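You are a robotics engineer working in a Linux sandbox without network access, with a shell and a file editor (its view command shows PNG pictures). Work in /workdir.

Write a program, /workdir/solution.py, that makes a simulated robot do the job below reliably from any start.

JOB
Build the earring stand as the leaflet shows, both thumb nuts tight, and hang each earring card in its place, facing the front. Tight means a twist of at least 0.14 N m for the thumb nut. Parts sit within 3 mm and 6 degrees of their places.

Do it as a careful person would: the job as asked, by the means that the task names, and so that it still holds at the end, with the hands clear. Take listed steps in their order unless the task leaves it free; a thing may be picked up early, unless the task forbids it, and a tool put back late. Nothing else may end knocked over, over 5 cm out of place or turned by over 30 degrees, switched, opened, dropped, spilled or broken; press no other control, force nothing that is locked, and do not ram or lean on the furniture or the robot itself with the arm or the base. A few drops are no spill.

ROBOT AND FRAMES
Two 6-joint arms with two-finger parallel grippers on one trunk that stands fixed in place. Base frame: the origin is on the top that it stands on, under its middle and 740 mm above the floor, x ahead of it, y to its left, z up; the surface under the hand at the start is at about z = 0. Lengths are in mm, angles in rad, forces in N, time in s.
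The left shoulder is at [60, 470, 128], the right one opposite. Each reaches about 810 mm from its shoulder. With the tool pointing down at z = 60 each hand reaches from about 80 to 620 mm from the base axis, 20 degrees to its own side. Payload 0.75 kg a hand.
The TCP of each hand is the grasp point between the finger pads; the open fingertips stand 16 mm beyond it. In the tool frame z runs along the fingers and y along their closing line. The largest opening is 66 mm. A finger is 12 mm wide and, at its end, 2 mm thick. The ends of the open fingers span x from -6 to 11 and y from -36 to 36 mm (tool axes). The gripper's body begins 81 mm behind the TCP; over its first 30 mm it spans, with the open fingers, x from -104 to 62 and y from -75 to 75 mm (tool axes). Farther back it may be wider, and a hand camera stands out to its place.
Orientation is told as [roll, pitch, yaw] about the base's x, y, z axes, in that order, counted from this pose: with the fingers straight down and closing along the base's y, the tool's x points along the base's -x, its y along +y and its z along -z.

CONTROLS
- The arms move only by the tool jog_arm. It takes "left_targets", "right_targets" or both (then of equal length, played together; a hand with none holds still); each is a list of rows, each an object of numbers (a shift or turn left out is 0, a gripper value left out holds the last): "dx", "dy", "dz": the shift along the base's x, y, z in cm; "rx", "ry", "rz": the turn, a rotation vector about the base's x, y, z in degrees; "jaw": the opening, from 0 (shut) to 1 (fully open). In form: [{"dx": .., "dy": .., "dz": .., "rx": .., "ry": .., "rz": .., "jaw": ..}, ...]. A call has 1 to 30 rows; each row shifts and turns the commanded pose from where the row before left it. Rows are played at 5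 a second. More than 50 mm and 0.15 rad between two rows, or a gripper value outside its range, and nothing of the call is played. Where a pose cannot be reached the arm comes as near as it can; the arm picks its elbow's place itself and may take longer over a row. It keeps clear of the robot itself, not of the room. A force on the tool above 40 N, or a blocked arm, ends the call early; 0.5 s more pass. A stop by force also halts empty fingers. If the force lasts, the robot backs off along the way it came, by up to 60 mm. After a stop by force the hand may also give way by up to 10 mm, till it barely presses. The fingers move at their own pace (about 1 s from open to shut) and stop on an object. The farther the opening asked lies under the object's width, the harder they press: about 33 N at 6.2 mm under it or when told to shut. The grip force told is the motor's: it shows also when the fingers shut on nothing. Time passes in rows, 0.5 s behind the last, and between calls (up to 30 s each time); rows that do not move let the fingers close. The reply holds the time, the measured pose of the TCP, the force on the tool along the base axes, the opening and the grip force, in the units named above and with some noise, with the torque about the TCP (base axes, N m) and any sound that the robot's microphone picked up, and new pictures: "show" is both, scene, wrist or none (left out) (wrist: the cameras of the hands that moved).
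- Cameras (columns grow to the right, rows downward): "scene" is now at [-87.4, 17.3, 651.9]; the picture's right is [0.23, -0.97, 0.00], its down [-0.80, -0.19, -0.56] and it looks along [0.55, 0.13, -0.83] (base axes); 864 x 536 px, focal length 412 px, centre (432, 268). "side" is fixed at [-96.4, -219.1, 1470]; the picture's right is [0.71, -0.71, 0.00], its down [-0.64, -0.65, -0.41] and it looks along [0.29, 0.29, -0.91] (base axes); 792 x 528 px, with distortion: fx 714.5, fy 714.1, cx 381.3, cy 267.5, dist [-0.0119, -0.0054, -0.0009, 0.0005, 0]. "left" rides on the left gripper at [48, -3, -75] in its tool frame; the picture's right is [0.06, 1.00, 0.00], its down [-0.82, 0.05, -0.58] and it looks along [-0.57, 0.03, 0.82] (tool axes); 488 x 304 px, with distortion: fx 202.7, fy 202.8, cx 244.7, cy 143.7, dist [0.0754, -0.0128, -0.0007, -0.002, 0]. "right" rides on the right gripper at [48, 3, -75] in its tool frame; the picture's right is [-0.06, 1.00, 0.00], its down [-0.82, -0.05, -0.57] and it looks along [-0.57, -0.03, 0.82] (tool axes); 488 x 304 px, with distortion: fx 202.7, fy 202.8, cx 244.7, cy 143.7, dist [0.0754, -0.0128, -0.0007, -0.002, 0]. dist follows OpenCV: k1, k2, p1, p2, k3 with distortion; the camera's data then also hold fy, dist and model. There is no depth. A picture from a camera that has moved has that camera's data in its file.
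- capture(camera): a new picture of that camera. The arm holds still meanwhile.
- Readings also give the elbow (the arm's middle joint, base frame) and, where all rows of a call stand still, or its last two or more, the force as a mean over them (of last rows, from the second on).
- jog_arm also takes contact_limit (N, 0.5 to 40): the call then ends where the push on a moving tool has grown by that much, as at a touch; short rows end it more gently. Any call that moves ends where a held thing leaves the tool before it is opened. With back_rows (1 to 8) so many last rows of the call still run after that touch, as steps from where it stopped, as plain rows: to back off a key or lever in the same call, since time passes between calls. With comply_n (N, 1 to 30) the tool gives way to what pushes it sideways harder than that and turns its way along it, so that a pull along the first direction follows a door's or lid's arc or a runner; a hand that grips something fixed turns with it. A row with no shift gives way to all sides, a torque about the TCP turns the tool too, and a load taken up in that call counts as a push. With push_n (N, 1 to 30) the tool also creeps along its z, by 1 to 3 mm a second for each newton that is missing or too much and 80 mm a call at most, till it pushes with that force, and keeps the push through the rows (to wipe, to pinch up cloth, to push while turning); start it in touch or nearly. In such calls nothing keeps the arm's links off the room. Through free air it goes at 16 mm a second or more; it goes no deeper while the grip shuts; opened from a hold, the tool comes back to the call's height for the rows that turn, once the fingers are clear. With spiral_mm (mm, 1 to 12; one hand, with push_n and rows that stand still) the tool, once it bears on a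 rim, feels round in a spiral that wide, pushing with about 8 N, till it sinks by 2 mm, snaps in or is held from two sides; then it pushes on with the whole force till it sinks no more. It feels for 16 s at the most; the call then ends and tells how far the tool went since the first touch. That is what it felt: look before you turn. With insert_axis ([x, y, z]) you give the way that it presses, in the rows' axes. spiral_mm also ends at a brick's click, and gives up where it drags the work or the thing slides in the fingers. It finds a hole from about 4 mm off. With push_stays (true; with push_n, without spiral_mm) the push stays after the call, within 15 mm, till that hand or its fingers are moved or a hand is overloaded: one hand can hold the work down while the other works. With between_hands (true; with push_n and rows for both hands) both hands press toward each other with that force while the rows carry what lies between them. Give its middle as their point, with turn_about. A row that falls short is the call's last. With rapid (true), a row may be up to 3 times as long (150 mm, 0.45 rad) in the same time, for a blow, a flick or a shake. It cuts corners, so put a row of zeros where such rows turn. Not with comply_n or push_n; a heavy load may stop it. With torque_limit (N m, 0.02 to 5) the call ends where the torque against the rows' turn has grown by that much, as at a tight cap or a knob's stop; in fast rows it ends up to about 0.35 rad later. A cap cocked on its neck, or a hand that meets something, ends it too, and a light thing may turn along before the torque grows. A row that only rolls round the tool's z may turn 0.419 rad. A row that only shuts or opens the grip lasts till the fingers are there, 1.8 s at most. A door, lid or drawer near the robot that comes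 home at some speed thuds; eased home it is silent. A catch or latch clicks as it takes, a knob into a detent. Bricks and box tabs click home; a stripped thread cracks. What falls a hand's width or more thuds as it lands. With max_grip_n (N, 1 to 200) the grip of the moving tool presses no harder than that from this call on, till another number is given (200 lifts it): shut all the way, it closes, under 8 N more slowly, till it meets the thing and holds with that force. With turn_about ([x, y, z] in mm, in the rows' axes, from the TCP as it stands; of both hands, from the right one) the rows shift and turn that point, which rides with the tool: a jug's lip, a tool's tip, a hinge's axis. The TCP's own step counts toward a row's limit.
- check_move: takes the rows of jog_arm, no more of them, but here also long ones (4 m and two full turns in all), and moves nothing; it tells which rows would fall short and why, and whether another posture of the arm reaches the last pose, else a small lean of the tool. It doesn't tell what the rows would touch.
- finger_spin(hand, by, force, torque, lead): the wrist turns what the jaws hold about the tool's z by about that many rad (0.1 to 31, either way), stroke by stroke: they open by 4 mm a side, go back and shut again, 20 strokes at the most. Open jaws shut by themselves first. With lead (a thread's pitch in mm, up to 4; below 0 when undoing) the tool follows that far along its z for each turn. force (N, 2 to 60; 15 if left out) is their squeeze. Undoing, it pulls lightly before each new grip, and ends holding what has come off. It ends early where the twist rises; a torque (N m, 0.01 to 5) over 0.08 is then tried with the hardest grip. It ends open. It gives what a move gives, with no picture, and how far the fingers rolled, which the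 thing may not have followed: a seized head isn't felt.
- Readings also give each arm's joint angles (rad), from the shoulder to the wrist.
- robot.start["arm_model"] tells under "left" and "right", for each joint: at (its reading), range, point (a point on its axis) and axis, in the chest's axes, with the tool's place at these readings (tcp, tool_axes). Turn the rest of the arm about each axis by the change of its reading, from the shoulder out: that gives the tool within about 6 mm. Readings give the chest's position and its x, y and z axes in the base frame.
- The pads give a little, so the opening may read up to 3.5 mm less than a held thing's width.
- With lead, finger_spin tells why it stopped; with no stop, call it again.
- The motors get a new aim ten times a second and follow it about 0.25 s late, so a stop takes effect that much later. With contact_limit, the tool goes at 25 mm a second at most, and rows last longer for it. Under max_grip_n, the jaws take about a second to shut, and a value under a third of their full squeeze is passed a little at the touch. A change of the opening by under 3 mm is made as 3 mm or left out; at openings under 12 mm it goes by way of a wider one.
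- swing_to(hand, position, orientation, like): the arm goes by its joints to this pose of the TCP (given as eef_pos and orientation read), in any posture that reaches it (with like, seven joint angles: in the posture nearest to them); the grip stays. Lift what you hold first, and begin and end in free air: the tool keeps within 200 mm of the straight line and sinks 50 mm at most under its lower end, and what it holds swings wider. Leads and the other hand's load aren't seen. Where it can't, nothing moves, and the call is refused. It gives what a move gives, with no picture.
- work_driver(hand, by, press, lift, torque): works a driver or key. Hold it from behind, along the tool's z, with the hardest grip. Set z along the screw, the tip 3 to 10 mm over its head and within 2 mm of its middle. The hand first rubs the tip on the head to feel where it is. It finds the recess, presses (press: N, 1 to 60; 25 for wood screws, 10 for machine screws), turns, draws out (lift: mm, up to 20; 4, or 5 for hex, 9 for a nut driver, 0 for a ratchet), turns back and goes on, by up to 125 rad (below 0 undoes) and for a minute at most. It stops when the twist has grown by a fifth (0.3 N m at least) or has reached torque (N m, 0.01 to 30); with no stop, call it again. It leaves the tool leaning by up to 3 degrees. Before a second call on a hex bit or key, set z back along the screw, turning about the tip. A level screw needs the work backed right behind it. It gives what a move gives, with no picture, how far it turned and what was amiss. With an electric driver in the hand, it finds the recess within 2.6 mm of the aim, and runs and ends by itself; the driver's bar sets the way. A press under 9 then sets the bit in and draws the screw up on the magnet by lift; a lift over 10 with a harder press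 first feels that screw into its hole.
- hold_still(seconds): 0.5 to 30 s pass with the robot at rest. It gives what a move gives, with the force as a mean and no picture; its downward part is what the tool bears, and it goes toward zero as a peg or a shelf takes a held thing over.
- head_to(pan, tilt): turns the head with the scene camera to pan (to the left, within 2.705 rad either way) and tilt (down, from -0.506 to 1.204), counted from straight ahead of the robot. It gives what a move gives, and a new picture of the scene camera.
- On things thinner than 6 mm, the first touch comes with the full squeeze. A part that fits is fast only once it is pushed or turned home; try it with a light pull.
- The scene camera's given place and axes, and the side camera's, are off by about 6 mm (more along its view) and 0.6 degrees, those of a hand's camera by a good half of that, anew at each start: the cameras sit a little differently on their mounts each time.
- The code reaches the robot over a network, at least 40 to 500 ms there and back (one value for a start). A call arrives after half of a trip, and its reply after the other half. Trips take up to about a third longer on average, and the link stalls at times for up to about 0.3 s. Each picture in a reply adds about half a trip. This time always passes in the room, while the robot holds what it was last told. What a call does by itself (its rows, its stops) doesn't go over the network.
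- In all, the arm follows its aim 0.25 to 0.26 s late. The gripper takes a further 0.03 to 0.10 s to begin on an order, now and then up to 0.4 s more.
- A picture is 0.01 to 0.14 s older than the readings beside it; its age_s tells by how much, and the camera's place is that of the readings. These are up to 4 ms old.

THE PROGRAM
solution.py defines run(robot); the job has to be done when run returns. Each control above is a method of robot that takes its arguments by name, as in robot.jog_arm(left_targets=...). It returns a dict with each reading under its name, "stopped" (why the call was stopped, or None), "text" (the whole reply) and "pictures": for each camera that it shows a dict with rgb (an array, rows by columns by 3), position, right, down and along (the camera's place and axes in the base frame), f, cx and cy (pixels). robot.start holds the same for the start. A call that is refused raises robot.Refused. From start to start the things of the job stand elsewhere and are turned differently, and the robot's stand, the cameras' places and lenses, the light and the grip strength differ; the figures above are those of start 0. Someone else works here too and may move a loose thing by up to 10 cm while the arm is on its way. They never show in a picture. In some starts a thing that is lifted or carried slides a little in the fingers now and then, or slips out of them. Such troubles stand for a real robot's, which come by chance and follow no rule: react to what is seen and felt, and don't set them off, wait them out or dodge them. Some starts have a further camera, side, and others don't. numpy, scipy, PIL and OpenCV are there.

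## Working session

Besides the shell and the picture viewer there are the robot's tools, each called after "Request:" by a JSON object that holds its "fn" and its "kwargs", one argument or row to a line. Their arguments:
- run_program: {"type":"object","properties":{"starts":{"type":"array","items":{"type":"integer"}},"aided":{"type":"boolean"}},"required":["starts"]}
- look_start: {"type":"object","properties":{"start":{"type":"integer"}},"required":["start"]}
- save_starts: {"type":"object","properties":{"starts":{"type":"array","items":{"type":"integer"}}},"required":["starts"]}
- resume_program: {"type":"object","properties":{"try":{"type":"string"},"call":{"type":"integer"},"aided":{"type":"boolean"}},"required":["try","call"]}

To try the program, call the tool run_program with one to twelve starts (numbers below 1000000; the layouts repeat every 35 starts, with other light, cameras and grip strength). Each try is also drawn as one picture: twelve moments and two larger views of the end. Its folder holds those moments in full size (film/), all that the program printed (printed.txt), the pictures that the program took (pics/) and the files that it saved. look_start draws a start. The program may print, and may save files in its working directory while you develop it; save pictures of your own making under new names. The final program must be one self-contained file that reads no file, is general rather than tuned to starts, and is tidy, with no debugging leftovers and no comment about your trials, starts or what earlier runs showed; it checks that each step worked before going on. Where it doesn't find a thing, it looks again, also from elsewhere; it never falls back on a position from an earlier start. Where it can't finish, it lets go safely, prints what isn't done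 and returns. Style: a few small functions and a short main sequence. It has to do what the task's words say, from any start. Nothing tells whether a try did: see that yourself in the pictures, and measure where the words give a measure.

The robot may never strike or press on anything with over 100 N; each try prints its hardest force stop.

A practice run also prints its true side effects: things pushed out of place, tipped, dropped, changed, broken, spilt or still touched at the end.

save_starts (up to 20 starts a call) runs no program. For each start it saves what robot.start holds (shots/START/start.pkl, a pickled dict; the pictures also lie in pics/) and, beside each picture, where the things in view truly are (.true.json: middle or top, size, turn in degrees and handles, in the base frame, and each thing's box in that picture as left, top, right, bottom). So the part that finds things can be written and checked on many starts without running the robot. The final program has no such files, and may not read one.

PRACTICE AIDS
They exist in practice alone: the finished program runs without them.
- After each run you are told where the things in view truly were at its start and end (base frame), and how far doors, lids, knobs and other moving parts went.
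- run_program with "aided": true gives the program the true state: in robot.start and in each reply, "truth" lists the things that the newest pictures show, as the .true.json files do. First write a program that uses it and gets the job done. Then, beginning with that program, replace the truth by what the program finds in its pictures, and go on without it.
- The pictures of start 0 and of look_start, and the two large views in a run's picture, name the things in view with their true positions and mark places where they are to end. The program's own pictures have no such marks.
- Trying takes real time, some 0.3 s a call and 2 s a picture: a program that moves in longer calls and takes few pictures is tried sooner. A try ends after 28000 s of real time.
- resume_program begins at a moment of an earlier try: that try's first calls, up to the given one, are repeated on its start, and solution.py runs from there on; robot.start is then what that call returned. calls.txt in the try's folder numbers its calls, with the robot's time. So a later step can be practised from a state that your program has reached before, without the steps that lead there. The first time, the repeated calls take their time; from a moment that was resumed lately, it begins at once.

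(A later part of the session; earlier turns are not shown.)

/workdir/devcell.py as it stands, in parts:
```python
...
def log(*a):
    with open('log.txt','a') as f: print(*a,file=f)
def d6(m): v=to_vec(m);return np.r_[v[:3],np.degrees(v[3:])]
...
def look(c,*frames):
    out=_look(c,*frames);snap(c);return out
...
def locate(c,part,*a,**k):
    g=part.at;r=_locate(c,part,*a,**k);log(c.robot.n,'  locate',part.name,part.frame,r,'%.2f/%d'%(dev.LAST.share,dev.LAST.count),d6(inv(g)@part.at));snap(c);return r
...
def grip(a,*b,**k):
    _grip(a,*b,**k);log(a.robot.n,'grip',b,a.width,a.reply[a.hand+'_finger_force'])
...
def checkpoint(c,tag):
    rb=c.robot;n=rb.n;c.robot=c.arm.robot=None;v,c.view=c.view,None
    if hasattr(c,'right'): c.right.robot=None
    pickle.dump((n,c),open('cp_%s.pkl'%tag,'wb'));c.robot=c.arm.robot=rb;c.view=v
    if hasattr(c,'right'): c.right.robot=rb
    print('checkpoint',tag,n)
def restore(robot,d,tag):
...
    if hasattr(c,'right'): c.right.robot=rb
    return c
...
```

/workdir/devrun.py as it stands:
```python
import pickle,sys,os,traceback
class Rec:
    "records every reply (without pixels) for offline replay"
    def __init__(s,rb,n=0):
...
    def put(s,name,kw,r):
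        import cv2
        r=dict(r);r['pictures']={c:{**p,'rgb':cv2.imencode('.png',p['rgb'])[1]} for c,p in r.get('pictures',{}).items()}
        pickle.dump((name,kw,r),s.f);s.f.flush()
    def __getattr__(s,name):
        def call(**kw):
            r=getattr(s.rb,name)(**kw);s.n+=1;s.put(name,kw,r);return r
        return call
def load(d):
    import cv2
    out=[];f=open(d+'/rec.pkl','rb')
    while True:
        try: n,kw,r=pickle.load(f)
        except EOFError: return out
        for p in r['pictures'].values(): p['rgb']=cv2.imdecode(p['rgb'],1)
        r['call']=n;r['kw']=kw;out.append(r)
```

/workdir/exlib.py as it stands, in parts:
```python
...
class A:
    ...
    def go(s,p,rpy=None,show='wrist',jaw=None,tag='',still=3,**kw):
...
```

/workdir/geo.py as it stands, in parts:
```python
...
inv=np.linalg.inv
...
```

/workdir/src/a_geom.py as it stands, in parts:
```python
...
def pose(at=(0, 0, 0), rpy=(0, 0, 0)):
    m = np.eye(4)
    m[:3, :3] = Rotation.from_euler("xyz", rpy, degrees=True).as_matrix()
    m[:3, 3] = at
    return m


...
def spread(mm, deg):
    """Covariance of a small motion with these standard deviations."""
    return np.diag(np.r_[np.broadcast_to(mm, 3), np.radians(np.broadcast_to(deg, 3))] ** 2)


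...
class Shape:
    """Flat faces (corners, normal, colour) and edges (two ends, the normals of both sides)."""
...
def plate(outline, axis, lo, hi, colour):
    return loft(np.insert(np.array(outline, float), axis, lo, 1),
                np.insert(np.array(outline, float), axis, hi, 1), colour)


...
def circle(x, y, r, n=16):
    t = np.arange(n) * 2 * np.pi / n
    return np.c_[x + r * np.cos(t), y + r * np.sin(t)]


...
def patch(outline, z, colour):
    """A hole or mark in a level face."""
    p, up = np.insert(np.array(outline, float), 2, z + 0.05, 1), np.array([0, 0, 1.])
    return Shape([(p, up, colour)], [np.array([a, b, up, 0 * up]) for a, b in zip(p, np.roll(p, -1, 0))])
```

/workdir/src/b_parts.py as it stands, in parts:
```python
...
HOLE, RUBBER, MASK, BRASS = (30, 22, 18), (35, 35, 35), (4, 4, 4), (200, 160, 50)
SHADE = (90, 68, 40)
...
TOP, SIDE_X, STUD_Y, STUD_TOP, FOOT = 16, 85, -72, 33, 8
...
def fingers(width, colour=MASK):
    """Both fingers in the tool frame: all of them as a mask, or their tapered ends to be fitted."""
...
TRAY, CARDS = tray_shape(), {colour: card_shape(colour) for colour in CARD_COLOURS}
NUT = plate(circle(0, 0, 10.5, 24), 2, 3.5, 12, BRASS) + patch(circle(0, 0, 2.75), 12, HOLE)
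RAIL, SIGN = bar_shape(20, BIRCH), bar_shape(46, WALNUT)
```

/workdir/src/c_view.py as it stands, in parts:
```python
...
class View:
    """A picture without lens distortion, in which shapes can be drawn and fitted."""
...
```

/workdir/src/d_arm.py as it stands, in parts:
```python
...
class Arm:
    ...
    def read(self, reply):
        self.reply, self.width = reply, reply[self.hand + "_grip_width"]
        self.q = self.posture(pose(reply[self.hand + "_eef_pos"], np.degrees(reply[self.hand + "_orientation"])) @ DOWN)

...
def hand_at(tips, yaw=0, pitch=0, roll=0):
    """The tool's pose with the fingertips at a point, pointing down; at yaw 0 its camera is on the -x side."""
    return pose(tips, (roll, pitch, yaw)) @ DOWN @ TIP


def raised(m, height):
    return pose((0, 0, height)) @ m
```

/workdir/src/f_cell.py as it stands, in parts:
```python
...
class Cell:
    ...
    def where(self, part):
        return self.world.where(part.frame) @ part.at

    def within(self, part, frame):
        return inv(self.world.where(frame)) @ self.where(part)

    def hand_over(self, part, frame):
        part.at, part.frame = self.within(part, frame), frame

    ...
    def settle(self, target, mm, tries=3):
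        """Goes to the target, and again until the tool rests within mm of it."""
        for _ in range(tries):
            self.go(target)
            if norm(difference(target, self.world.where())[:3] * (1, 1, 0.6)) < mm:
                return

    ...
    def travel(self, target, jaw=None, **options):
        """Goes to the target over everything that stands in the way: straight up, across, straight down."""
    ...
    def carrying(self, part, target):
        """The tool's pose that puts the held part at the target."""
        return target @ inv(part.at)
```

```bash
cd /workdir && cat dev.py devcell.py solution.py ov.py
```

```text
import glob,pickle,sys,os,time
for _f in sorted(glob.glob('/workdir/src/[a-z]_*.py')): exec(compile(open(_f).read(),_f,'exec'))
from geo import save,tile,grid,lgd,tool,Cam,rectify
def overlay(v,bodies,s=2,crop=None,fits=(),rot=True,gain=1.3):
    im=cv2.resize(np.clip(v.rgb*gain,0,255).astype(np.uint8),None,fx=s,fy=s,interpolation=cv2.INTER_CUBIC)
    d=v.draw(bodies)
    cols=[(0,255,255),(255,0,255),(255,255,255),(255,255,0)]
    for k,(sh,m) in enumerate(bodies):
        if not sh.edges: continue
        if sh.faces and tuple(sh.faces[0][2])==MASK:
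            mk=cv2.resize((d[1][d[0]]==k).astype(np.uint8),None,fx=s,fy=s,interpolation=0); im[(mk>0)&(cv2.erode(mk,np.ones((3,3)))==0)]=(255,128,0); continue
        p,n,c=v.edge_points(sh,m,d,step=2.5 if s<4 else 1.5)
        for u in v.pixels(place(m,p)):
            x,y=np.rint((u+.5)*s-.5).astype(int)
            if 0<=x<im.shape[1] and 0<=y<im.shape[0]: im[y,x]=cols[k%4]
    for f in fits:
        if f.share>0:
            for u,q in zip(v.pixels(place(f.pose,f.points)),f.match):
                if q<.25: cv2.circle(im,tuple(np.rint((u+.5)*s-.5).astype(int).tolist()),1,(255,0,0),-1)
    if rot and v.size[0]==488: im=im[::-1,::-1]
    if crop: im=im[crop[1]*s:crop[3]*s,crop[0]*s:crop[2]*s]
    return im
def locate(shape,points):
    e=np.array(shape.edges);a=e[:,0];d=e[:,1]-a
    t=np.clip(((points[:,None]-a)*d).sum(2)/np.maximum((d*d).sum(1),1e-9),0,1)
    k=norm(points[:,None]-a-t[...,None]*d,axis=2).argmin(1)
    return k,t[np.arange(len(k)),k][:,None]
def bundle(build,par,sig,items,iters=(3,2,2,1.5,1,1,.8,.8),psig=(5,2)):
    """items: list of [view,pose,others]; par dict; sig dict of free params"""
    par=dict(par);p0=dict(par);names=list(sig);n=len(names);g0=[it[1].copy() for it in items]
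    for width in iters:
        sh=build(**par);E=np.array(sh.edges)
        dE=[(np.array(build(**{**par,k:par[k]+.01}).edges)-E)/.01 for k in names]
        H=np.zeros((n+6*len(items),)*2);b=np.zeros(len(H));info=[]
        for j,(v,m,oth) in enumerate(items):
            P,N,C=v.edge_points(sh,m,v.draw([(sh,m),*oth]),step=3)
            k,t=locate(sh,P);S=v.slopes(m,P,N)
            J=np.c_[np.array([((d[k,0]*(1-t)+d[k,1]*t)*S[:,:3]).sum(1) for d in dE]).T.reshape(len(P),n),S]
            st,wh=v.edge_strength(v.pixels(place(m,P)),N,C,8)
            fit=st*np.exp(-.5*(wh/width)**2);kk=fit.argmax(1);rr=np.arange(len(P));w=fit[rr,kk]/(fit[rr,kk]+.2)*4
            idx=np.r_[:n,n+6*j:n+6*j+6];H[np.ix_(idx,idx)]+=J.T@(J*w[:,None]);b[idx]+=J.T@(w*wh[rr,kk])
            W=inv(spread(*psig));H[n+6*j:n+6*j+6,n+6*j:n+6*j+6]+=W;b[n+6*j:n+6*j+6]-=W@to_vec(inv(g0[j])@m)
            info.append((round(float(fit[rr,kk].mean()),2),round(float(np.sqrt((w*wh[rr,kk]**2).sum()/w.sum())),2)))
        for i,k in enumerate(names): H[i,i]+=1/sig[k]**2;b[i]-=(par[k]-p0[k])/sig[k]**2
        x=np.linalg.solve(H,b)
        for i,k in enumerate(names): par[k]+=x[i]
        for j,it in enumerate(items): it[1]=it[1]@from_vec(x[n+6*j:n+6*j+6])
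    sd=np.sqrt(np.diag(inv(H)))
    print(' '.join('%s=%.2f(%.2f)'%(k,par[k],sd[i]) for i,k in enumerate(names)));print(info)
    return par
"development harness: logging, overlays, checkpoints"
import sys; sys.path.insert(0,'/workdir')
import dev,copy
from dev import *
from devrun import Rec
from exlib import aim
P=lambda t:pose(t['centre'][:2]+[0],(0,0,t['yaw']))
def log(*a):
    with open('log.txt','a') as f: print(*a,file=f)
def d6(m): v=to_vec(m);return np.r_[v[:3],np.degrees(v[3:])]
_look,_observe,_locate,_follow,_grip=Cell.look,Cell.observe,Cell.locate,Arm.follow,Arm.grip
def snap(c):
    W=c.world
    pickle.dump((c.robot.n,W.where('camera'),W.where(),c.arm.width,[(p.name,p.frame,c.where(p)) for p in c.parts]),open('states.pkl','ab'))
def look(c,*frames):
    out=_look(c,*frames);snap(c);return out
def observe(c,frame,*a,**k):
    W=c.world;g=inv(W.where())@W.where(frame);r=_observe(c,frame,*a,**k);e=difference(inv(g),inv(W.where(frame))@W.where())
    log(c.robot.n,'  observe',frame,'%.2f'%r,-e[:3],-np.degrees(e[3:]));return r
def locate(c,part,*a,**k):
    g=part.at;r=_locate(c,part,*a,**k);log(c.robot.n,'  locate',part.name,part.frame,r,'%.2f/%d'%(dev.LAST.share,dev.LAST.count),d6(inv(g)@part.at));snap(c);return r
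def follow(a,path,*b,**k):
    _follow(a,path,*b,**k)
    if len(path):
        e=difference(a.chain(a.q)[0],a.chain(path[-1])[0])
        log(a.robot.n,a.hand[0],'t%.0f'%a.reply['time'],'rows',len(path),a.chain(a.q)[0][:3,3].round(),'err',e[:3],np.degrees(e[3:]),'F',a.reply[a.hand+'_force'],'w',a.width,a.reply['stopped'] or '')
def grip(a,*b,**k):
    _grip(a,*b,**k);log(a.robot.n,'grip',b,a.width,a.reply[a.hand+'_finger_force'])
_fit=Fit.__init__
def fit(f,*a,**k): _fit(f,*a,**k);dev.LAST=f
Fit.__init__=fit
Cell.look,Cell.observe,Cell.locate,Arm.follow,Arm.grip=look,observe,locate,follow,grip
def checkpoint(c,tag):
    rb=c.robot;n=rb.n;c.robot=c.arm.robot=None;v,c.view=c.view,None
    if hasattr(c,'right'): c.right.robot=None
    pickle.dump((n,c),open('cp_%s.pkl'%tag,'wb'));c.robot=c.arm.robot=rb;c.view=v
    if hasattr(c,'right'): c.right.robot=rb
    print('checkpoint',tag,n)
def restore(robot,d,tag):
    n,c=pickle.load(open('/workdir/runs/%s/cp_%s.pkl'%(d,tag),'rb'));rb=Rec(robot,n);c.robot=c.arm.robot=rb
    if hasattr(c,'right'): c.right.robot=rb
    return c
TRAY_ORDER=(('black','cream','teal'),('cream','pink','black'),('black','teal','pink'))
slot=lambda i,j:pose((56*i,56*j,6),(-1.3,0,0))@pose((0,3.15,48.4))
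def aided_cell(robot):
    rb=Rec(robot);c=Cell(rb);c.right=Arm(rb,'right');T=rb.start['truth']
    by=lambda n:[t for t in T if t['name']==n]
    c.world.put('stand',P(by('earring stand base')[0]),3,1)
    c.world.put('rack',P(min(by('stepped side'),key=lambda t:t['centre'][1])),3,1)
    cards=by('earring card');c.world.put('tray',pose([*np.mean([t['centre'][:2] for t in cards],0),0],(0,0,cards[0]['yaw']))@pose((0,-3,0)),3,1)
    c.add('base',BASE,'stand');c.add('rack',RACK,'rack');c.add('tray',TRAY,'tray')
    for x in (0,-40): c.add('side',SIDE,'rack',pose((x,-2,16)))
    for x in (114,88,62): c.add('rail',RAIL,'rack',pose((x,-8,22),(0,0,90)))
    c.add('sign',SIGN,'rack',pose((36,-8,22),(0,0,90)))
    for j,r in enumerate(TRAY_ORDER):
        for i,k in enumerate(r): c.add(k,CARDS[k],'tray',slot(i-1,j-1))
    return c
def right_to(c,m,**k):
    a=c.right;a.follow(a.paced([a.posture(m)],35),**k)
def show(c,t,d,az,el):
    try: right_to(c,aim(t,d,az,el,18),show='wrist')
    except Trouble: log('unreachable show')
def calib(c):
    S=c.world.where('stand')
    c.travel(aim(S[:3,3],260,0,75,15));c.look('tool','stand','rack','tray')
    c.travel(aim(S[:3,3],230,60,70,15),jaw=35);c.look('tool','stand','rack')
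    c.travel(aim(S[:3,3],240,-80,70,15),jaw=66);c.look('stand','tray')
import sys; sys.path.insert(0,'/workdir')
from devcell import *
def run(robot):
    c=Cell(Rec(robot));W=c.world;arm=c.arm
    survey(c)
    for side,X in zip([p for p in c.parts if p.name=='side'],(85,-85)):
        take_side(c,side);seat_side(c,side,X)
    checkpoint(c,'sides')
    nut=min([p for p in c.parts if p.name=='nut'],key=lambda p:p.at[1,3]);log(nut.at[:3,3])
    G=hand_at((-3,0,6),-60)
    c.travel(raised(c.where(nut)@G,50),jaw=50);c.look('tool','stand','tray');c.locate(nut,spread((8,8,1),.1))
    c.go(raised(c.where(nut)@G,18));c.look('tool');c.locate(nut,spread((2,2,1),.1))
    c.settle(c.where(nut)@G,1.2);c.look()
    for by in (1.5,-1.5,4):
        r=c.robot.finger_spin(hand='left',by=by,lead=0);log(r['text']);arm.read(r);log(np.degrees(arm.q));c.look()
"ov.py RUN [calls...] : hand pictures with the program's belief drawn over them"
from dev import *
from devrun import load
d=glob.glob('runs/%s_*'%sys.argv[1])[0];args=[a for a in sys.argv[2:] if '=' not in a];opt=dict(a.split('=') for a in sys.argv[2:] if '=' in a)
S={};f=open(d+'/states.pkl','rb')
while True:
    try: s=pickle.load(f);S[s[0]]=s
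    except EOFError: break
L=load(d);n0=L[0].get('n0',0)
SH={'base':BASE,'rack':RACK,'tray':TRAY,'side':SIDE,'rail':RAIL,'sign':SIGN,'nut':NUT,**CARDS}
ims=[];s=int(opt.get('s',2));crop=eval(opt.get('crop','None'))
for n in ([int(a) for a in args] or sorted(S)):
    r=L[n-n0]
    if n in S and 'left' in r['pictures']:
        _,cam,tool_,w,parts=S[n];v=View(r['pictures']['left']);v.pose=cam;B=[(SH[k],inv(cam)@m) for k,fr,m in parts if k in SH]
        d_=v.draw(B+[(fingers(w),inv(cam)@tool_)])
        im=cv2.resize(np.clip(v.rgb*float(opt.get('g',1.2)),0,255).astype(np.uint8),None,fx=s,fy=s,interpolation=cv2.INTER_CUBIC)
        for (sh,m),(k,fr,_) in zip(B,[p for p in parts if p[0] in SH]):
            if opt.get('raw'): break
            for u in v.pixels(place(m,v.edge_points(sh,m,d_,step=3 if s<4 else 1.5)[0])):
                x,y=np.rint((u+.5)*s-.5).astype(int)
                if 0<=x<im.shape[1]-1 and 0<=y<im.shape[0]-1: im[y:y+1+(s>2),x:x+1+(s>2)]=(255,0,255) if fr=='tool' else (0,255,255)
        im=im[::-1,::-1]
    else:
        k=list(r['pictures'])[0];im=r['pictures'][k]['rgb'];im=cv2.resize(im if k=='scene' else im[::-1,::-1],None,fx=s,fy=s,interpolation=cv2.INTER_CUBIC)
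    if crop: im=im[crop[1]*s:crop[3]*s,crop[0]*s:crop[2]*s]
    im=im.copy();cv2.putText(im,str(n),(3,20),0,.7,(255,0,0),2);ims.append(im)
save(tile(ims,int(opt.get('c',2))))
```

```bash
cd /workdir && cat devrun.py exlib.py | head -90; cat runs/016_start0/log.txt | tail -40; ls runs/016_start0 runs/016_start0/film
```

```text
import pickle,sys,os,traceback
class Rec:
    "records every reply (without pixels) for offline replay"
    def __init__(s,rb,n=0):
        s.rb=rb;s.Refused=rb.Refused;s.start=rb.start;s.f=open('rec.pkl','wb');s.n=n;s.put('start',{},{**rb.start,'n0':n})
    def put(s,name,kw,r):
        import cv2
        r=dict(r);r['pictures']={c:{**p,'rgb':cv2.imencode('.png',p['rgb'])[1]} for c,p in r.get('pictures',{}).items()}
        pickle.dump((name,kw,r),s.f);s.f.flush()
    def __getattr__(s,name):
        def call(**kw):
            r=getattr(s.rb,name)(**kw);s.n+=1;s.put(name,kw,r);return r
        return call
def load(d):
    import cv2
    out=[];f=open(d+'/rec.pkl','rb')
    while True:
        try: n,kw,r=pickle.load(f)
        except EOFError: return out
        for p in r['pictures'].values(): p['rgb']=cv2.imdecode(p['rgb'],1)
        r['call']=n;r['kw']=kw;out.append(r)
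import numpy as np, pickle, os, time, sys
sys.path.insert(0,'/workdir')
from geo import *
LOG=[]
def rows(dp,dr,jaw=None,step=35,astep=0.12):
    n=int(max(1,np.ceil(np.linalg.norm(dp)/step),np.ceil(np.linalg.norm(dr)/astep)))
    d=np.r_[dp/10,np.degrees(dr)]/n
    row=dict(zip(['dx','dy','dz','rx','ry','rz'],map(float,d)))
    if jaw is not None: row['jaw']=jaw
    return [dict(row) for _ in range(n)]
class A:
    def __init__(s,robot,h): s.rb=robot;s.h=h;s.r=robot.start;s.c=tool(s.r,h)
    def go(s,p,rpy=None,show='wrist',jaw=None,tag='',still=3,**kw):
        M=p if rpy is None else T(p,rpy)@DOWN
        rw=rows(M[:3,3]-s.c[:3,3],Rot.from_matrix(M[:3,:3]@s.c[:3,:3].T).as_rotvec(),jaw)
        while rw:
            last=len(rw)<=24
            s.r=s.rb.jog_arm(**{s.h+'_targets':rw[:24]+([{}]*still if last else [])},**({'show':show} if last and show else {}),**kw)
            rw=rw[24:]
        s.c=M;Q=tool(s.r,s.h)
        print(len(LOG),tag,s.h,M[:3,3],'err',Q[:3,3]-M[:3,3],lgd(Q@inv(M))[3:],s.r[s.h+'_force'],s.r[s.h+'_grip_width'],s.r['stopped'])
        s.r['cmd']=M;s.r['tag']=tag;LOG.append(s.r);return s.r
def aim(target,dist,az,el,off=20):
    "tool pose: camera at dist from target, looking along azimuth az, el below horizontal"
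    R=(T((0,0,0),(0,0,az))@T((0,0,0),(0,-(90-off-el),0))@DOWN)
    d=np.array([np.cos(np.radians(az))*np.cos(np.radians(el)),np.sin(np.radians(az))*np.cos(np.radians(el)),-np.sin(np.radians(el))])
    R[:3,3]=np.array(target)-d*dist-R[:3,:3]@[48,0,-75];return R
def done(): pickle.dump(LOG,open('log.pkl','wb'))
right_eef_pos: [327.3, -450.3, 242.7]
right_orientation: [-0.005, -0.004, 0.002]
right_force: [0.6, 0.5, 0.7]
right_mean force: [0.28, -0.03, 0.26]
right_torque: [0.0, 0.01, 0.02]
right_grip_width: 65.9
right_finger_force: 0.0
right_joint angles: [0.077, -0.302, 0.0, 1.838, -0.005, 1.602, 0.075]
right_elbow: [27.8, -473.0, 431.8]
chest position: [-0.1, 0.1, 128.0]
chest axes: [[1.0, 0.0, 0.0], [0.0, 1.0, 0.0], [0.0, 0.0, 1.0]]
head pan, tilt: [0.351, 0.979]
fingers rolled: -1.501
strokes: 2
[67.43 48.31 53.68 -0.19 82.25  4.5 ]
time: 123.4
left_eef_pos: [268.9, -30.5, 23.2]
left_orientation: [-0.049, 0.059, -1.918]
left_force: [0.1, -2.5, 0.6]
left_mean force: [1.17, -2.37, 0.08]
left_torque: [0.05, 0.05, 0.02]
left_grip_width: 32.8
left_finger_force: 0.0
left_joint angles: [1.176, 0.845, 0.0, 0.929, -0.003, 1.445, -0.74]
left_elbow: [161.0, 226.0, 282.9]
right_eef_pos: [327.3, -450.3, 242.8]
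right_orientation: [-0.005, -0.005, 0.0]
right_force: [-0.8, -0.5, 0.6]
right_mean force: [-0.05, 0.07, 0.05]
right_torque: [0.0, -0.02, -0.01]
right_grip_width: 65.9
right_finger_force: 0.1
right_joint angles: [0.077, -0.302, 0.0, 1.838, -0.005, 1.602, 0.075]
right_elbow: [27.8, -473.0, 431.8]
chest position: [-0.1, 0.1, 128.0]
chest axes: [[1.0, 0.0, 0.0], [0.0, 1.0, 0.0], [0.0, 0.0, 1.0]]
head pan, tilt: [0.351, 0.979]
fingers rolled: 3.997
strokes: 3
[ 67.42  48.41  53.15  -0.24  82.85 -42.39]
runs/016_start0:
calls.txt
cp_sides.pkl
film
film.png
log.txt
pics
printed.txt
rec.pkl
solution.py
states.pkl

runs/016_start0/film:
00_0s.png
01_6s.png
02_26s.png
03_35s.png
04_47s.png
05_54s.png
06_67s.png
07_72s.png
08_86s.png
09_98s.png
10_123s.png
11_124s.png
```

View /workdir/start0/pics/000_scene.png

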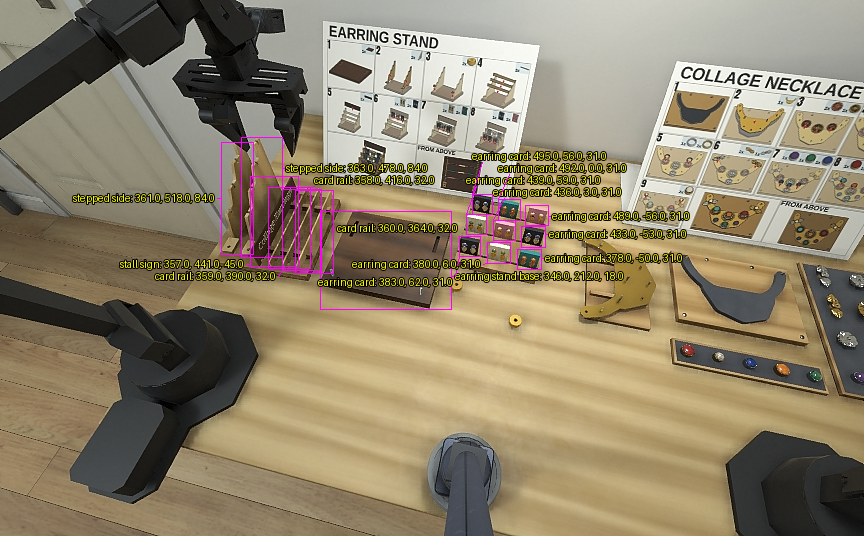

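```bash
cd /workdir && cat runs/016_start0/calls.txt | tail -14 && grep -n "locate nut" runs/016_start0/log.txt && python ov.py 016 41 43 45 46 s=2
```

```text
38 80.0 s jog_arm
39 81.8 s jog_arm
40 85.7 s jog_arm
41 85.8 s capture
42 87.6 s jog_arm
43 87.7 s capture
44 89.3 s jog_arm
45 89.4 s capture
46 98.1 s finger_spin
47 98.2 s capture
48 105.5 s finger_spin
49 105.6 s capture
50 123.4 s finger_spin
51 123.5 s capture
56:41   locate nut table False 0.50/33 [0. 0. 0. 0. 0. 0.]
59:43   locate nut table True 0.56/41 [ 2.62  2.73  0.44 -0.01 -0.    0.  ]Traceback (most recent call last):
  File "/workdir/ov.py", line 25, in <module>
    k=list(r['pictures'])[0];im=r['pictures'][k]['rgb'];im=cv2.resize(im if k=='scene' else im[::-1,::-1],None,fx=s,fy=s,interpolation=cv2.INTER_CUBIC)
      ~~~~~~~~~~~~~~~~~~~^^^
IndexError: list index out of range
```

View /workdir/v/a.png

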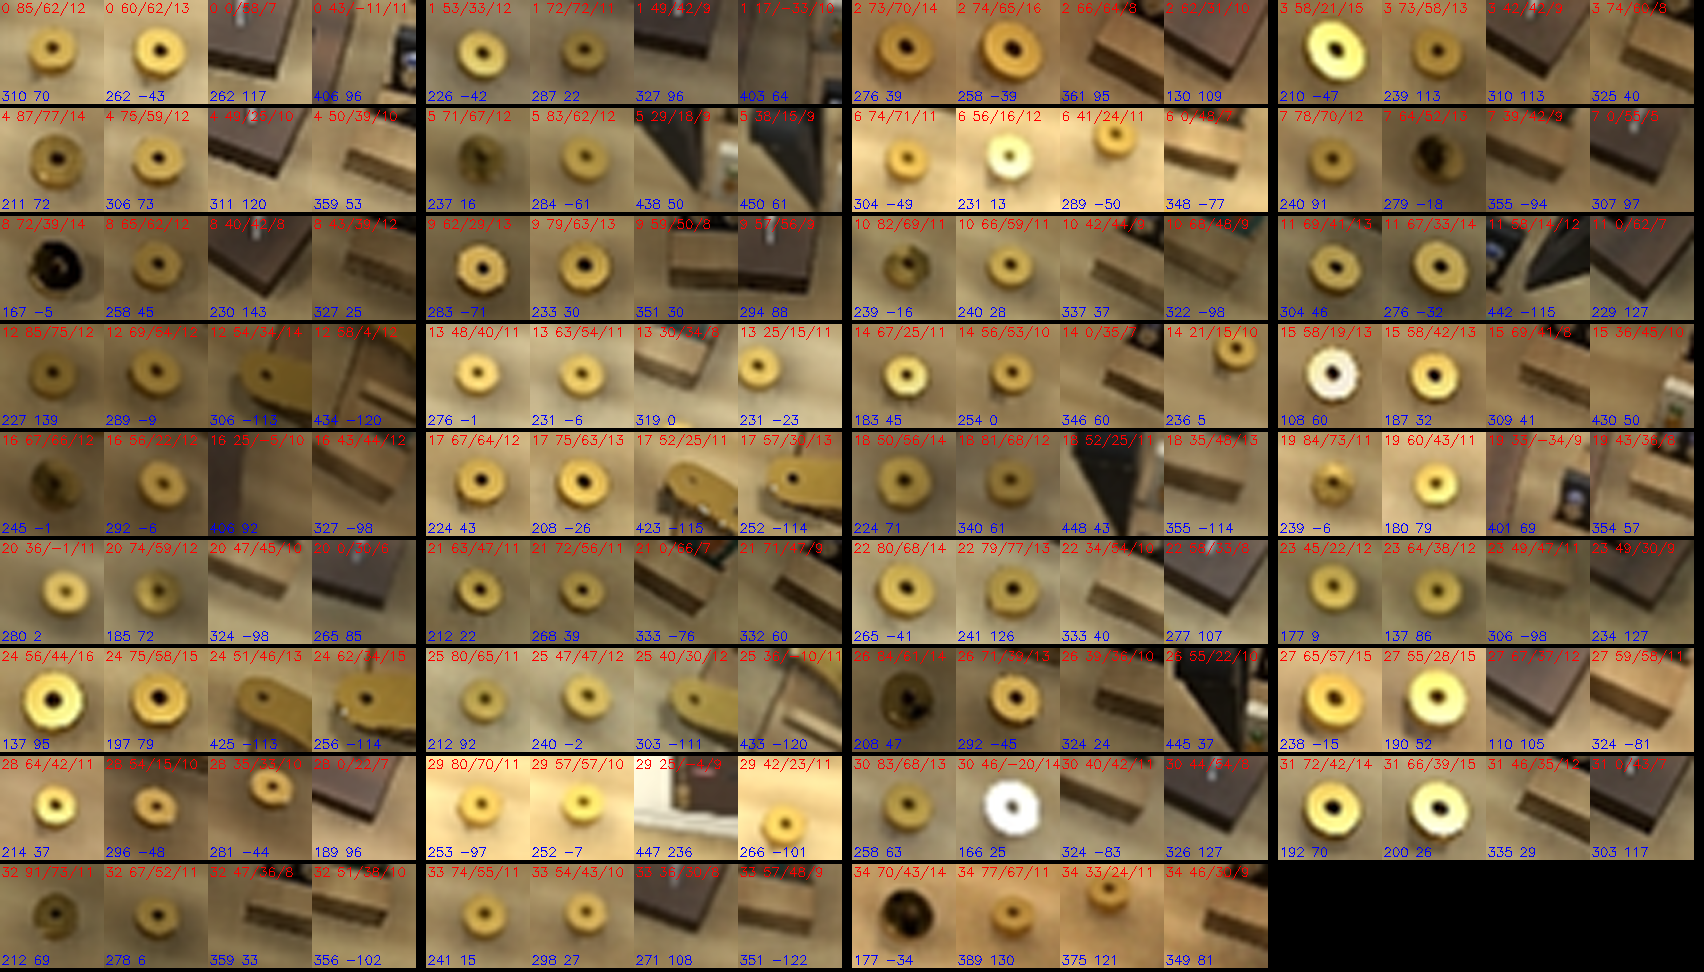

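```bash
cd /workdir && python ov.py 016 41 43 45 47 s=4 crop=140,60,350,200
```

```text
(no output)
```

View /workdir/v/a.png

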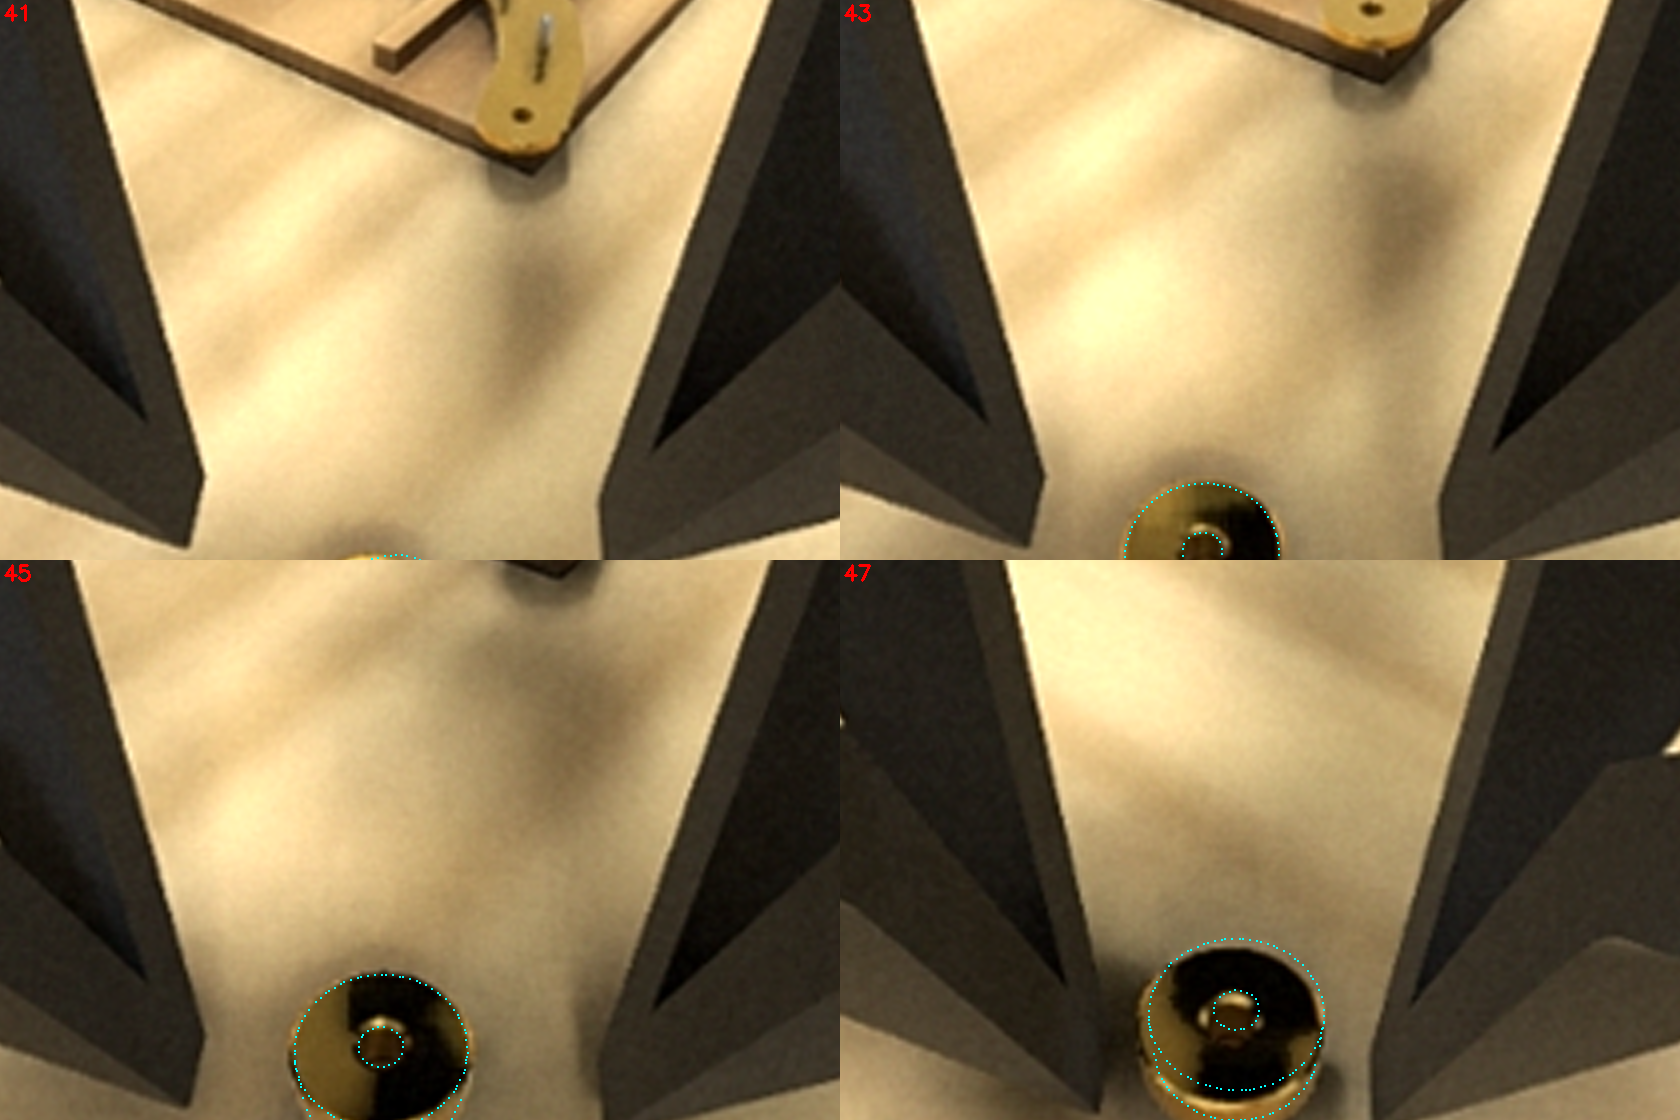

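```bash
cd /workdir && python ov.py 016 41 43 45 47 49 51 s=6 c=3 crop=190,150,290,240 g=1.0
```

```text
(no output)
```

View /workdir/v/a.png

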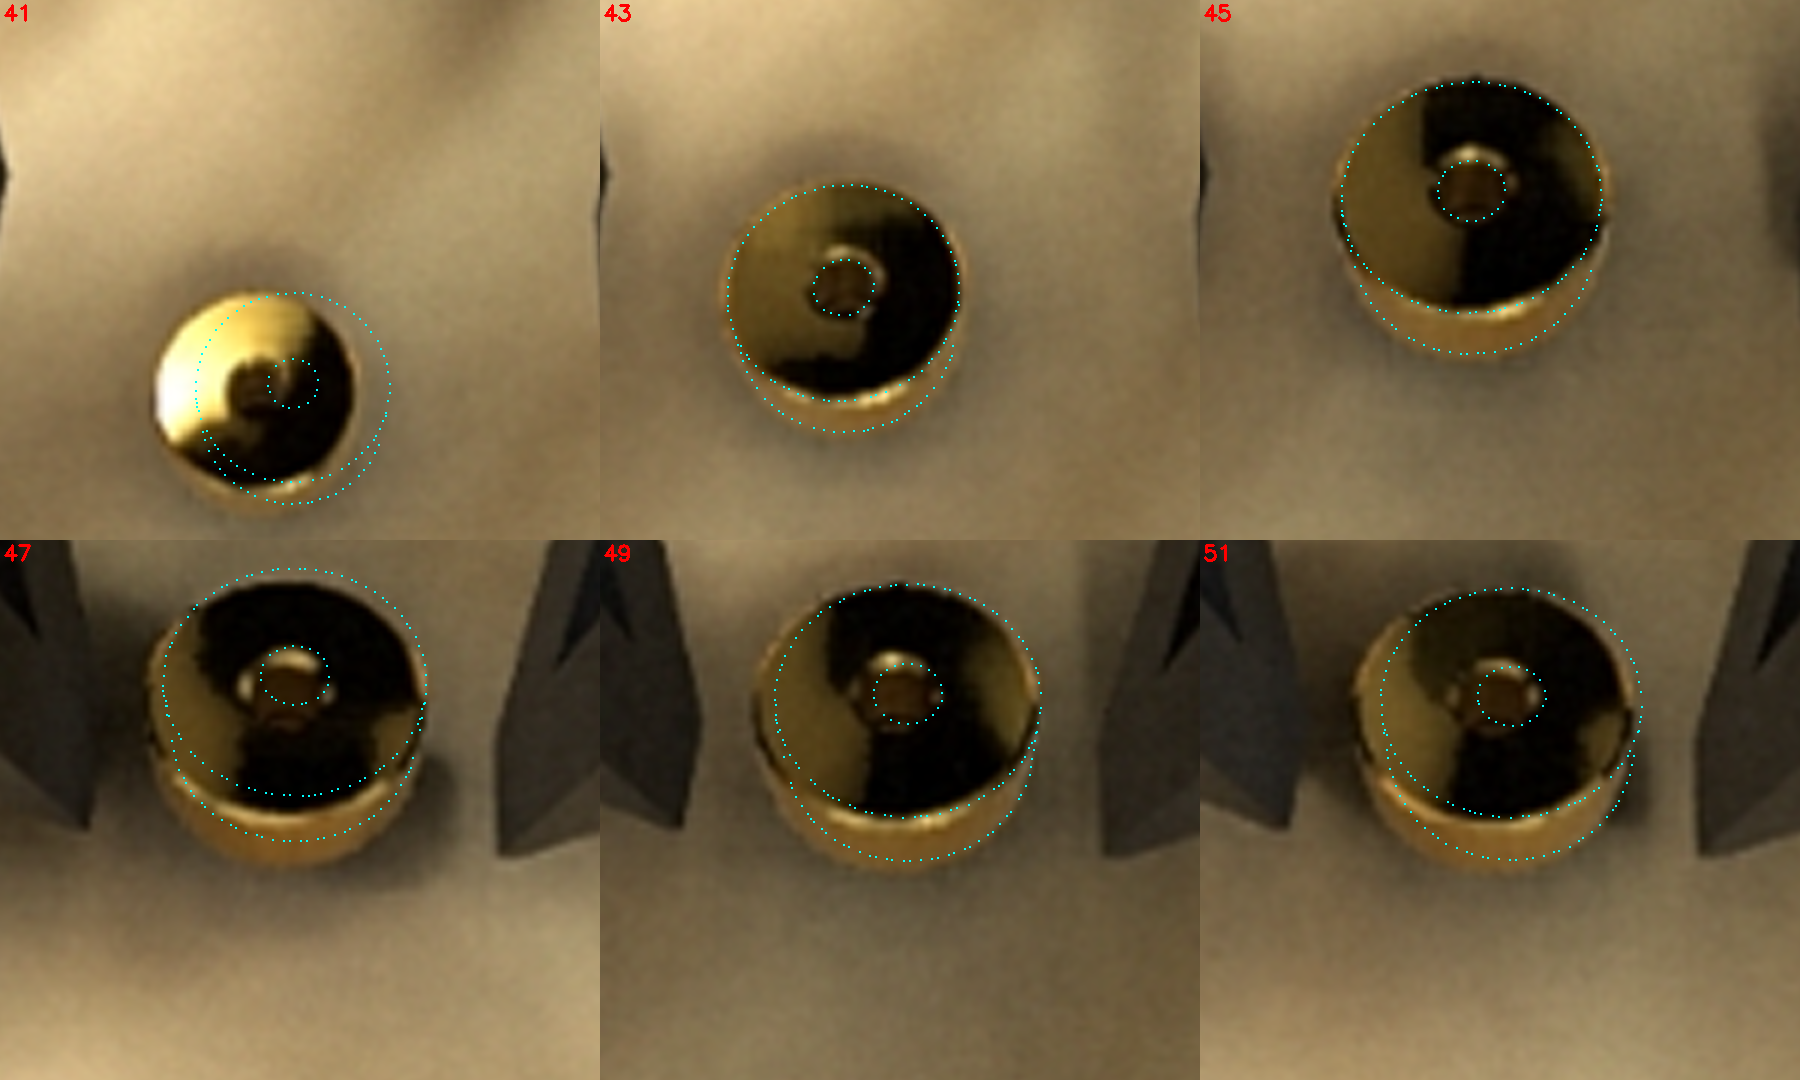

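```bash
cd /workdir && cat > t8.py <<'E'
from dev import *
from devrun import load
d='runs/016_start0';L=load(d);S={};f=open(d+'/states.pkl','rb')
while True:
    try: s=pickle.load(f);S[s[0]]=s
    except EOFError: break
def mk(r,h,wall):
    top=patch(circle(0,0,r,24),12,(120,95,35))+patch(circle(0,0,h),12.1,HOLE)
    w=plate(circle(0,0,11,24),2,3.5,11.5,BRASS)
    if not wall: w.edges=[]
    return top+w
for r,h,wall in ((10.5,2.75,None),(10.2,3.1,0),(10,3.1,0),(10.4,3.1,0),(10.2,3.5,0),(10.2,2.7,0),(10.2,3.1,1)):
    sh=NUT if wall is None else mk(r,h,wall);out=[]
    for n in (41,43,45,47,49,51):
        _,cam,tl,w,parts=S[n];v=View(L[n]['pictures']['left']);v.pose=cam
        m=min([p[2] for p in parts if p[0]=='nut'],key=lambda m:m[1,3])
        F=Fit(v,sh,inv(cam)@m,spread((8,8,.3),.1),[(fingers(w),inv(cam)@tl)])
        out.append('%.2f %s'%(F.share,(cam@F.pose)[:2,3].round(1)))
    print(r,h,wall,out)
E
python t8.py
```

```text
10.5 2.75 None ['0.46 [270.1 -45.7]', '0.56 [268.4 -44.4]', '0.43 [268.3 -44. ]', '0.46 [270.5 -43.7]', '0.41 [268.9 -43.1]', '0.49 [270.1 -43.7]']
10.2 3.1 0 ['0.61 [268.5 -44.5]', '0.78 [268.5 -44.4]', '0.61 [268.4 -44.4]', '0.62 [270.2 -44.1]', '0.56 [269.1 -43.6]', '0.67 [269.8 -44.3]']
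10 3.1 0 ['0.51 [268.4 -44.4]', '0.63 [268.5 -44.3]', '0.52 [269.5 -43.6]', '0.41 [270.2 -43.9]', '0.54 [269.7 -42.9]', '0.53 [270.  -44.1]']
10.4 3.1 0 ['0.63 [268.9 -44.4]', '0.85 [268.6 -44.5]', '0.73 [268.6 -44.4]', '0.69 [270. -44.]', '0.68 [269.4 -43.4]', '0.74 [269.9 -44.3]']
10.2 3.5 0 ['0.65 [268.5 -44.6]', '0.71 [268.5 -44.5]', '0.59 [268.5 -44.5]', '0.53 [270.2 -44.1]', '0.55 [269.  -43.6]', '0.59 [270.1 -44.2]']
10.2 2.7 0 ['0.56 [268.6 -44.6]', '0.78 [268.5 -44.4]', '0.63 [268.6 -44.4]', '0.67 [270.2 -44. ]', '0.62 [269.2 -43.5]', '0.73 [269.9 -44.3]']
10.2 3.1 1 ['0.48 [269.  -44.2]', '0.65 [268.5 -44.5]', '0.59 [268.6 -44.3]', '0.60 [270.2 -43.9]', '0.59 [269.2 -43.4]', '0.64 [270.  -44.2]']
```

```bash
cd /workdir && python - <<'E'
s=open('src/b_parts.py').read()
s=s.replace('''NUT = plate(circle(0, 0, 10.5, 24), 2, 3.5, 12, BRASS) + patch(circle(0, 0, 2.75), 12, HOLE)
''','''NUT = plate(circle(0, 0, 10.5, 24), 2, 3.5, 12, BRASS) + patch(circle(0, 0, 2.75), 12, HOLE)
NUT_NEAR = Shape(NUT.faces) + patch(circle(0, 0, 10.4, 24), 12, SHADE) + patch(circle(0, 0, 2.9), 12.1, HOLE)
''')
open('src/b_parts.py','w').write(s)
s=open('ov.py').read().replace("'nut':NUT","'nut':NUT_NEAR").replace("    else:\n        k=list","    elif not r['pictures']: continue\n    else:\n        k=list")
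open('ov.py','w').write(s)
E
cat > solution.py <<'E'
import sys; sys.path.insert(0,'/workdir')
from devcell import *
def run(robot):
    c=restore(robot,'016_start0','sides');W=c.world;arm=c.arm
    for p in c.parts:
        if p.name=='nut': p.shape=NUT_NEAR
    nut=min([p for p in c.parts if p.name=='nut'],key=lambda p:p.at[1,3])
    nut.at=pose(nut.at[:3,3],(0,0,-70))
    G=hand_at((-3.5,0,5))
    c.travel(raised(c.where(nut)@G,40),jaw=44);c.look('tool','stand','tray');c.locate(nut,spread((8,8,.5),.1),.4)
    c.go(raised(c.where(nut)@G,15));c.look('tool');c.locate(nut,spread((2,2,.5),.1),.4)
    c.settle(c.where(nut)@G,1.0);c.look();c.locate(nut,spread((1,1,.5),.1),.4)
    arm.grip(0);c.hand_over(nut,'tool');log(d6(nut.at))
    c.go(raised(W.where(),25));c.look('tool');c.locate(nut,spread((1.5,1.5,.7),1),.3);log(d6(nut.at))
    X=-85
    def at(dx,dy,h,yaw=-90): return c.carrying(nut,W.where('stand')@pose((X+dx,STUD_Y+dy,h),(0,0,yaw)))
    c.travel(at(0,-15,48));c.look('stand');c.locate(nut,spread((1.,1.,.5),1),.3);log(d6(nut.at))
    c.settle(at(0,0,40),1);c.look('stand');log('in stand',d6(c.within(nut,'stand')))
    c.settle(at(0,0,37),.8)
    checkpoint(c,'nutabove')
    for h in (33,30,27,24):
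        c.go(at(0,0,h),speed=4,pressing=True);log('in stand',h,d6(c.within(nut,'stand')))
    c.look('stand');log('in stand',d6(c.within(nut,'stand')))
    c.go(at(0,0,c.within(nut,'stand')[2,3]-1),speed=4,pressing=True)
    for by in (.7,):
        t=time.time();r=c.robot.finger_spin(hand='left',by=by,lead=.8,torque=.2);log(time.time()-t,[l for l in r['text'].split('\n') if not l.startswith(('right','chest'))]);arm.read(r);log('in stand',d6(c.within(nut,'stand')));c.look()
E
```

```text
(no output)
```

Request:
{"fn": "resume_program", "kwargs": {
  "try": "016_start0",
  "call": 39,
  "aided": true
}}

```text
start 0: the program ran to its end; ended at 126 s after 27 calls; force stops 0; side effects: none; picture: runs/017_start0/film.png
truly, at the start (base frame, mm): earring stand base middle [346.0, 212.0, 18.0], turned -90.0 degrees; stepped side middle [361.0, 518.0, 84.0], turned -87.0 degrees; stepped side middle [363.0, 478.0, 84.0], turned -87.0 degrees; card rail middle [360.0, 364.0, 32.0], turned 3.0 degrees; card rail middle [359.0, 390.0, 32.0], turned 3.0 degrees; card rail middle [358.0, 416.0, 32.0], turned 3.0 degrees; stall sign middle [357.0, 441.0, 45.0], turned 3.0 degrees; earring card middle [436.0, 3.0, 31.0], turned -93.0 degrees; earring card middle [383.0, 62.0, 31.0], turned -93.0 degrees; earring card middle [489.0, -56.0, 31.0], turned -93.0 degrees; earring card middle [378.0, -50.0, 31.0], turned -93.0 degrees; earring card middle [439.0, 59.0, 31.0], turned -93.0 degrees; earring card middle [492.0, 0.0, 31.0], turned -93.0 degrees; earring card middle [433.0, -53.0, 31.0], turned -93.0 degrees; earring card middle [380.0, 6.0, 31.0], turned -93.0 degrees; earring card middle [495.0, 56.0, 31.0], turned -93.0 degrees
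truly, at the end (base frame, mm): earring stand base middle [346.0, 212.0, 18.0], turned -91.0 degrees; stepped side middle [349.0, 297.0, 84.0], turned -91.0 degrees; stepped side middle [348.0, 127.0, 84.0], turned -91.0 degrees; card rail middle [360.0, 364.0, 32.0], turned 3.0 degrees; card rail middle [359.0, 390.0, 32.0], turned 3.0 degrees; card rail middle [358.0, 416.0, 32.0], turned 3.0 degrees; stall sign middle [357.0, 441.0, 45.0], turned 3.0 degrees; earring card middle [436.0, 3.0, 31.0], turned -93.0 degrees; earring card middle [383.0, 62.0, 31.0], turned -93.0 degrees; earring card middle [489.0, -56.0, 31.0], turned -93.0 degrees; earring card middle [378.0, -50.0, 31.0], turned -93.0 degrees; earring card middle [439.0, 59.0, 31.0], turned -93.0 degrees; earring card middle [492.0, 0.0, 31.0], turned -93.0 degrees; earring card middle [433.0, -53.0, 31.0], turned -93.0 degrees; earring card middle [380.0, 6.0, 31.0], turned -93.0 degrees; earring card middle [495.0, 56.0, 31.0], turned -93.0 degrees
checkpoint nutabove 58
```

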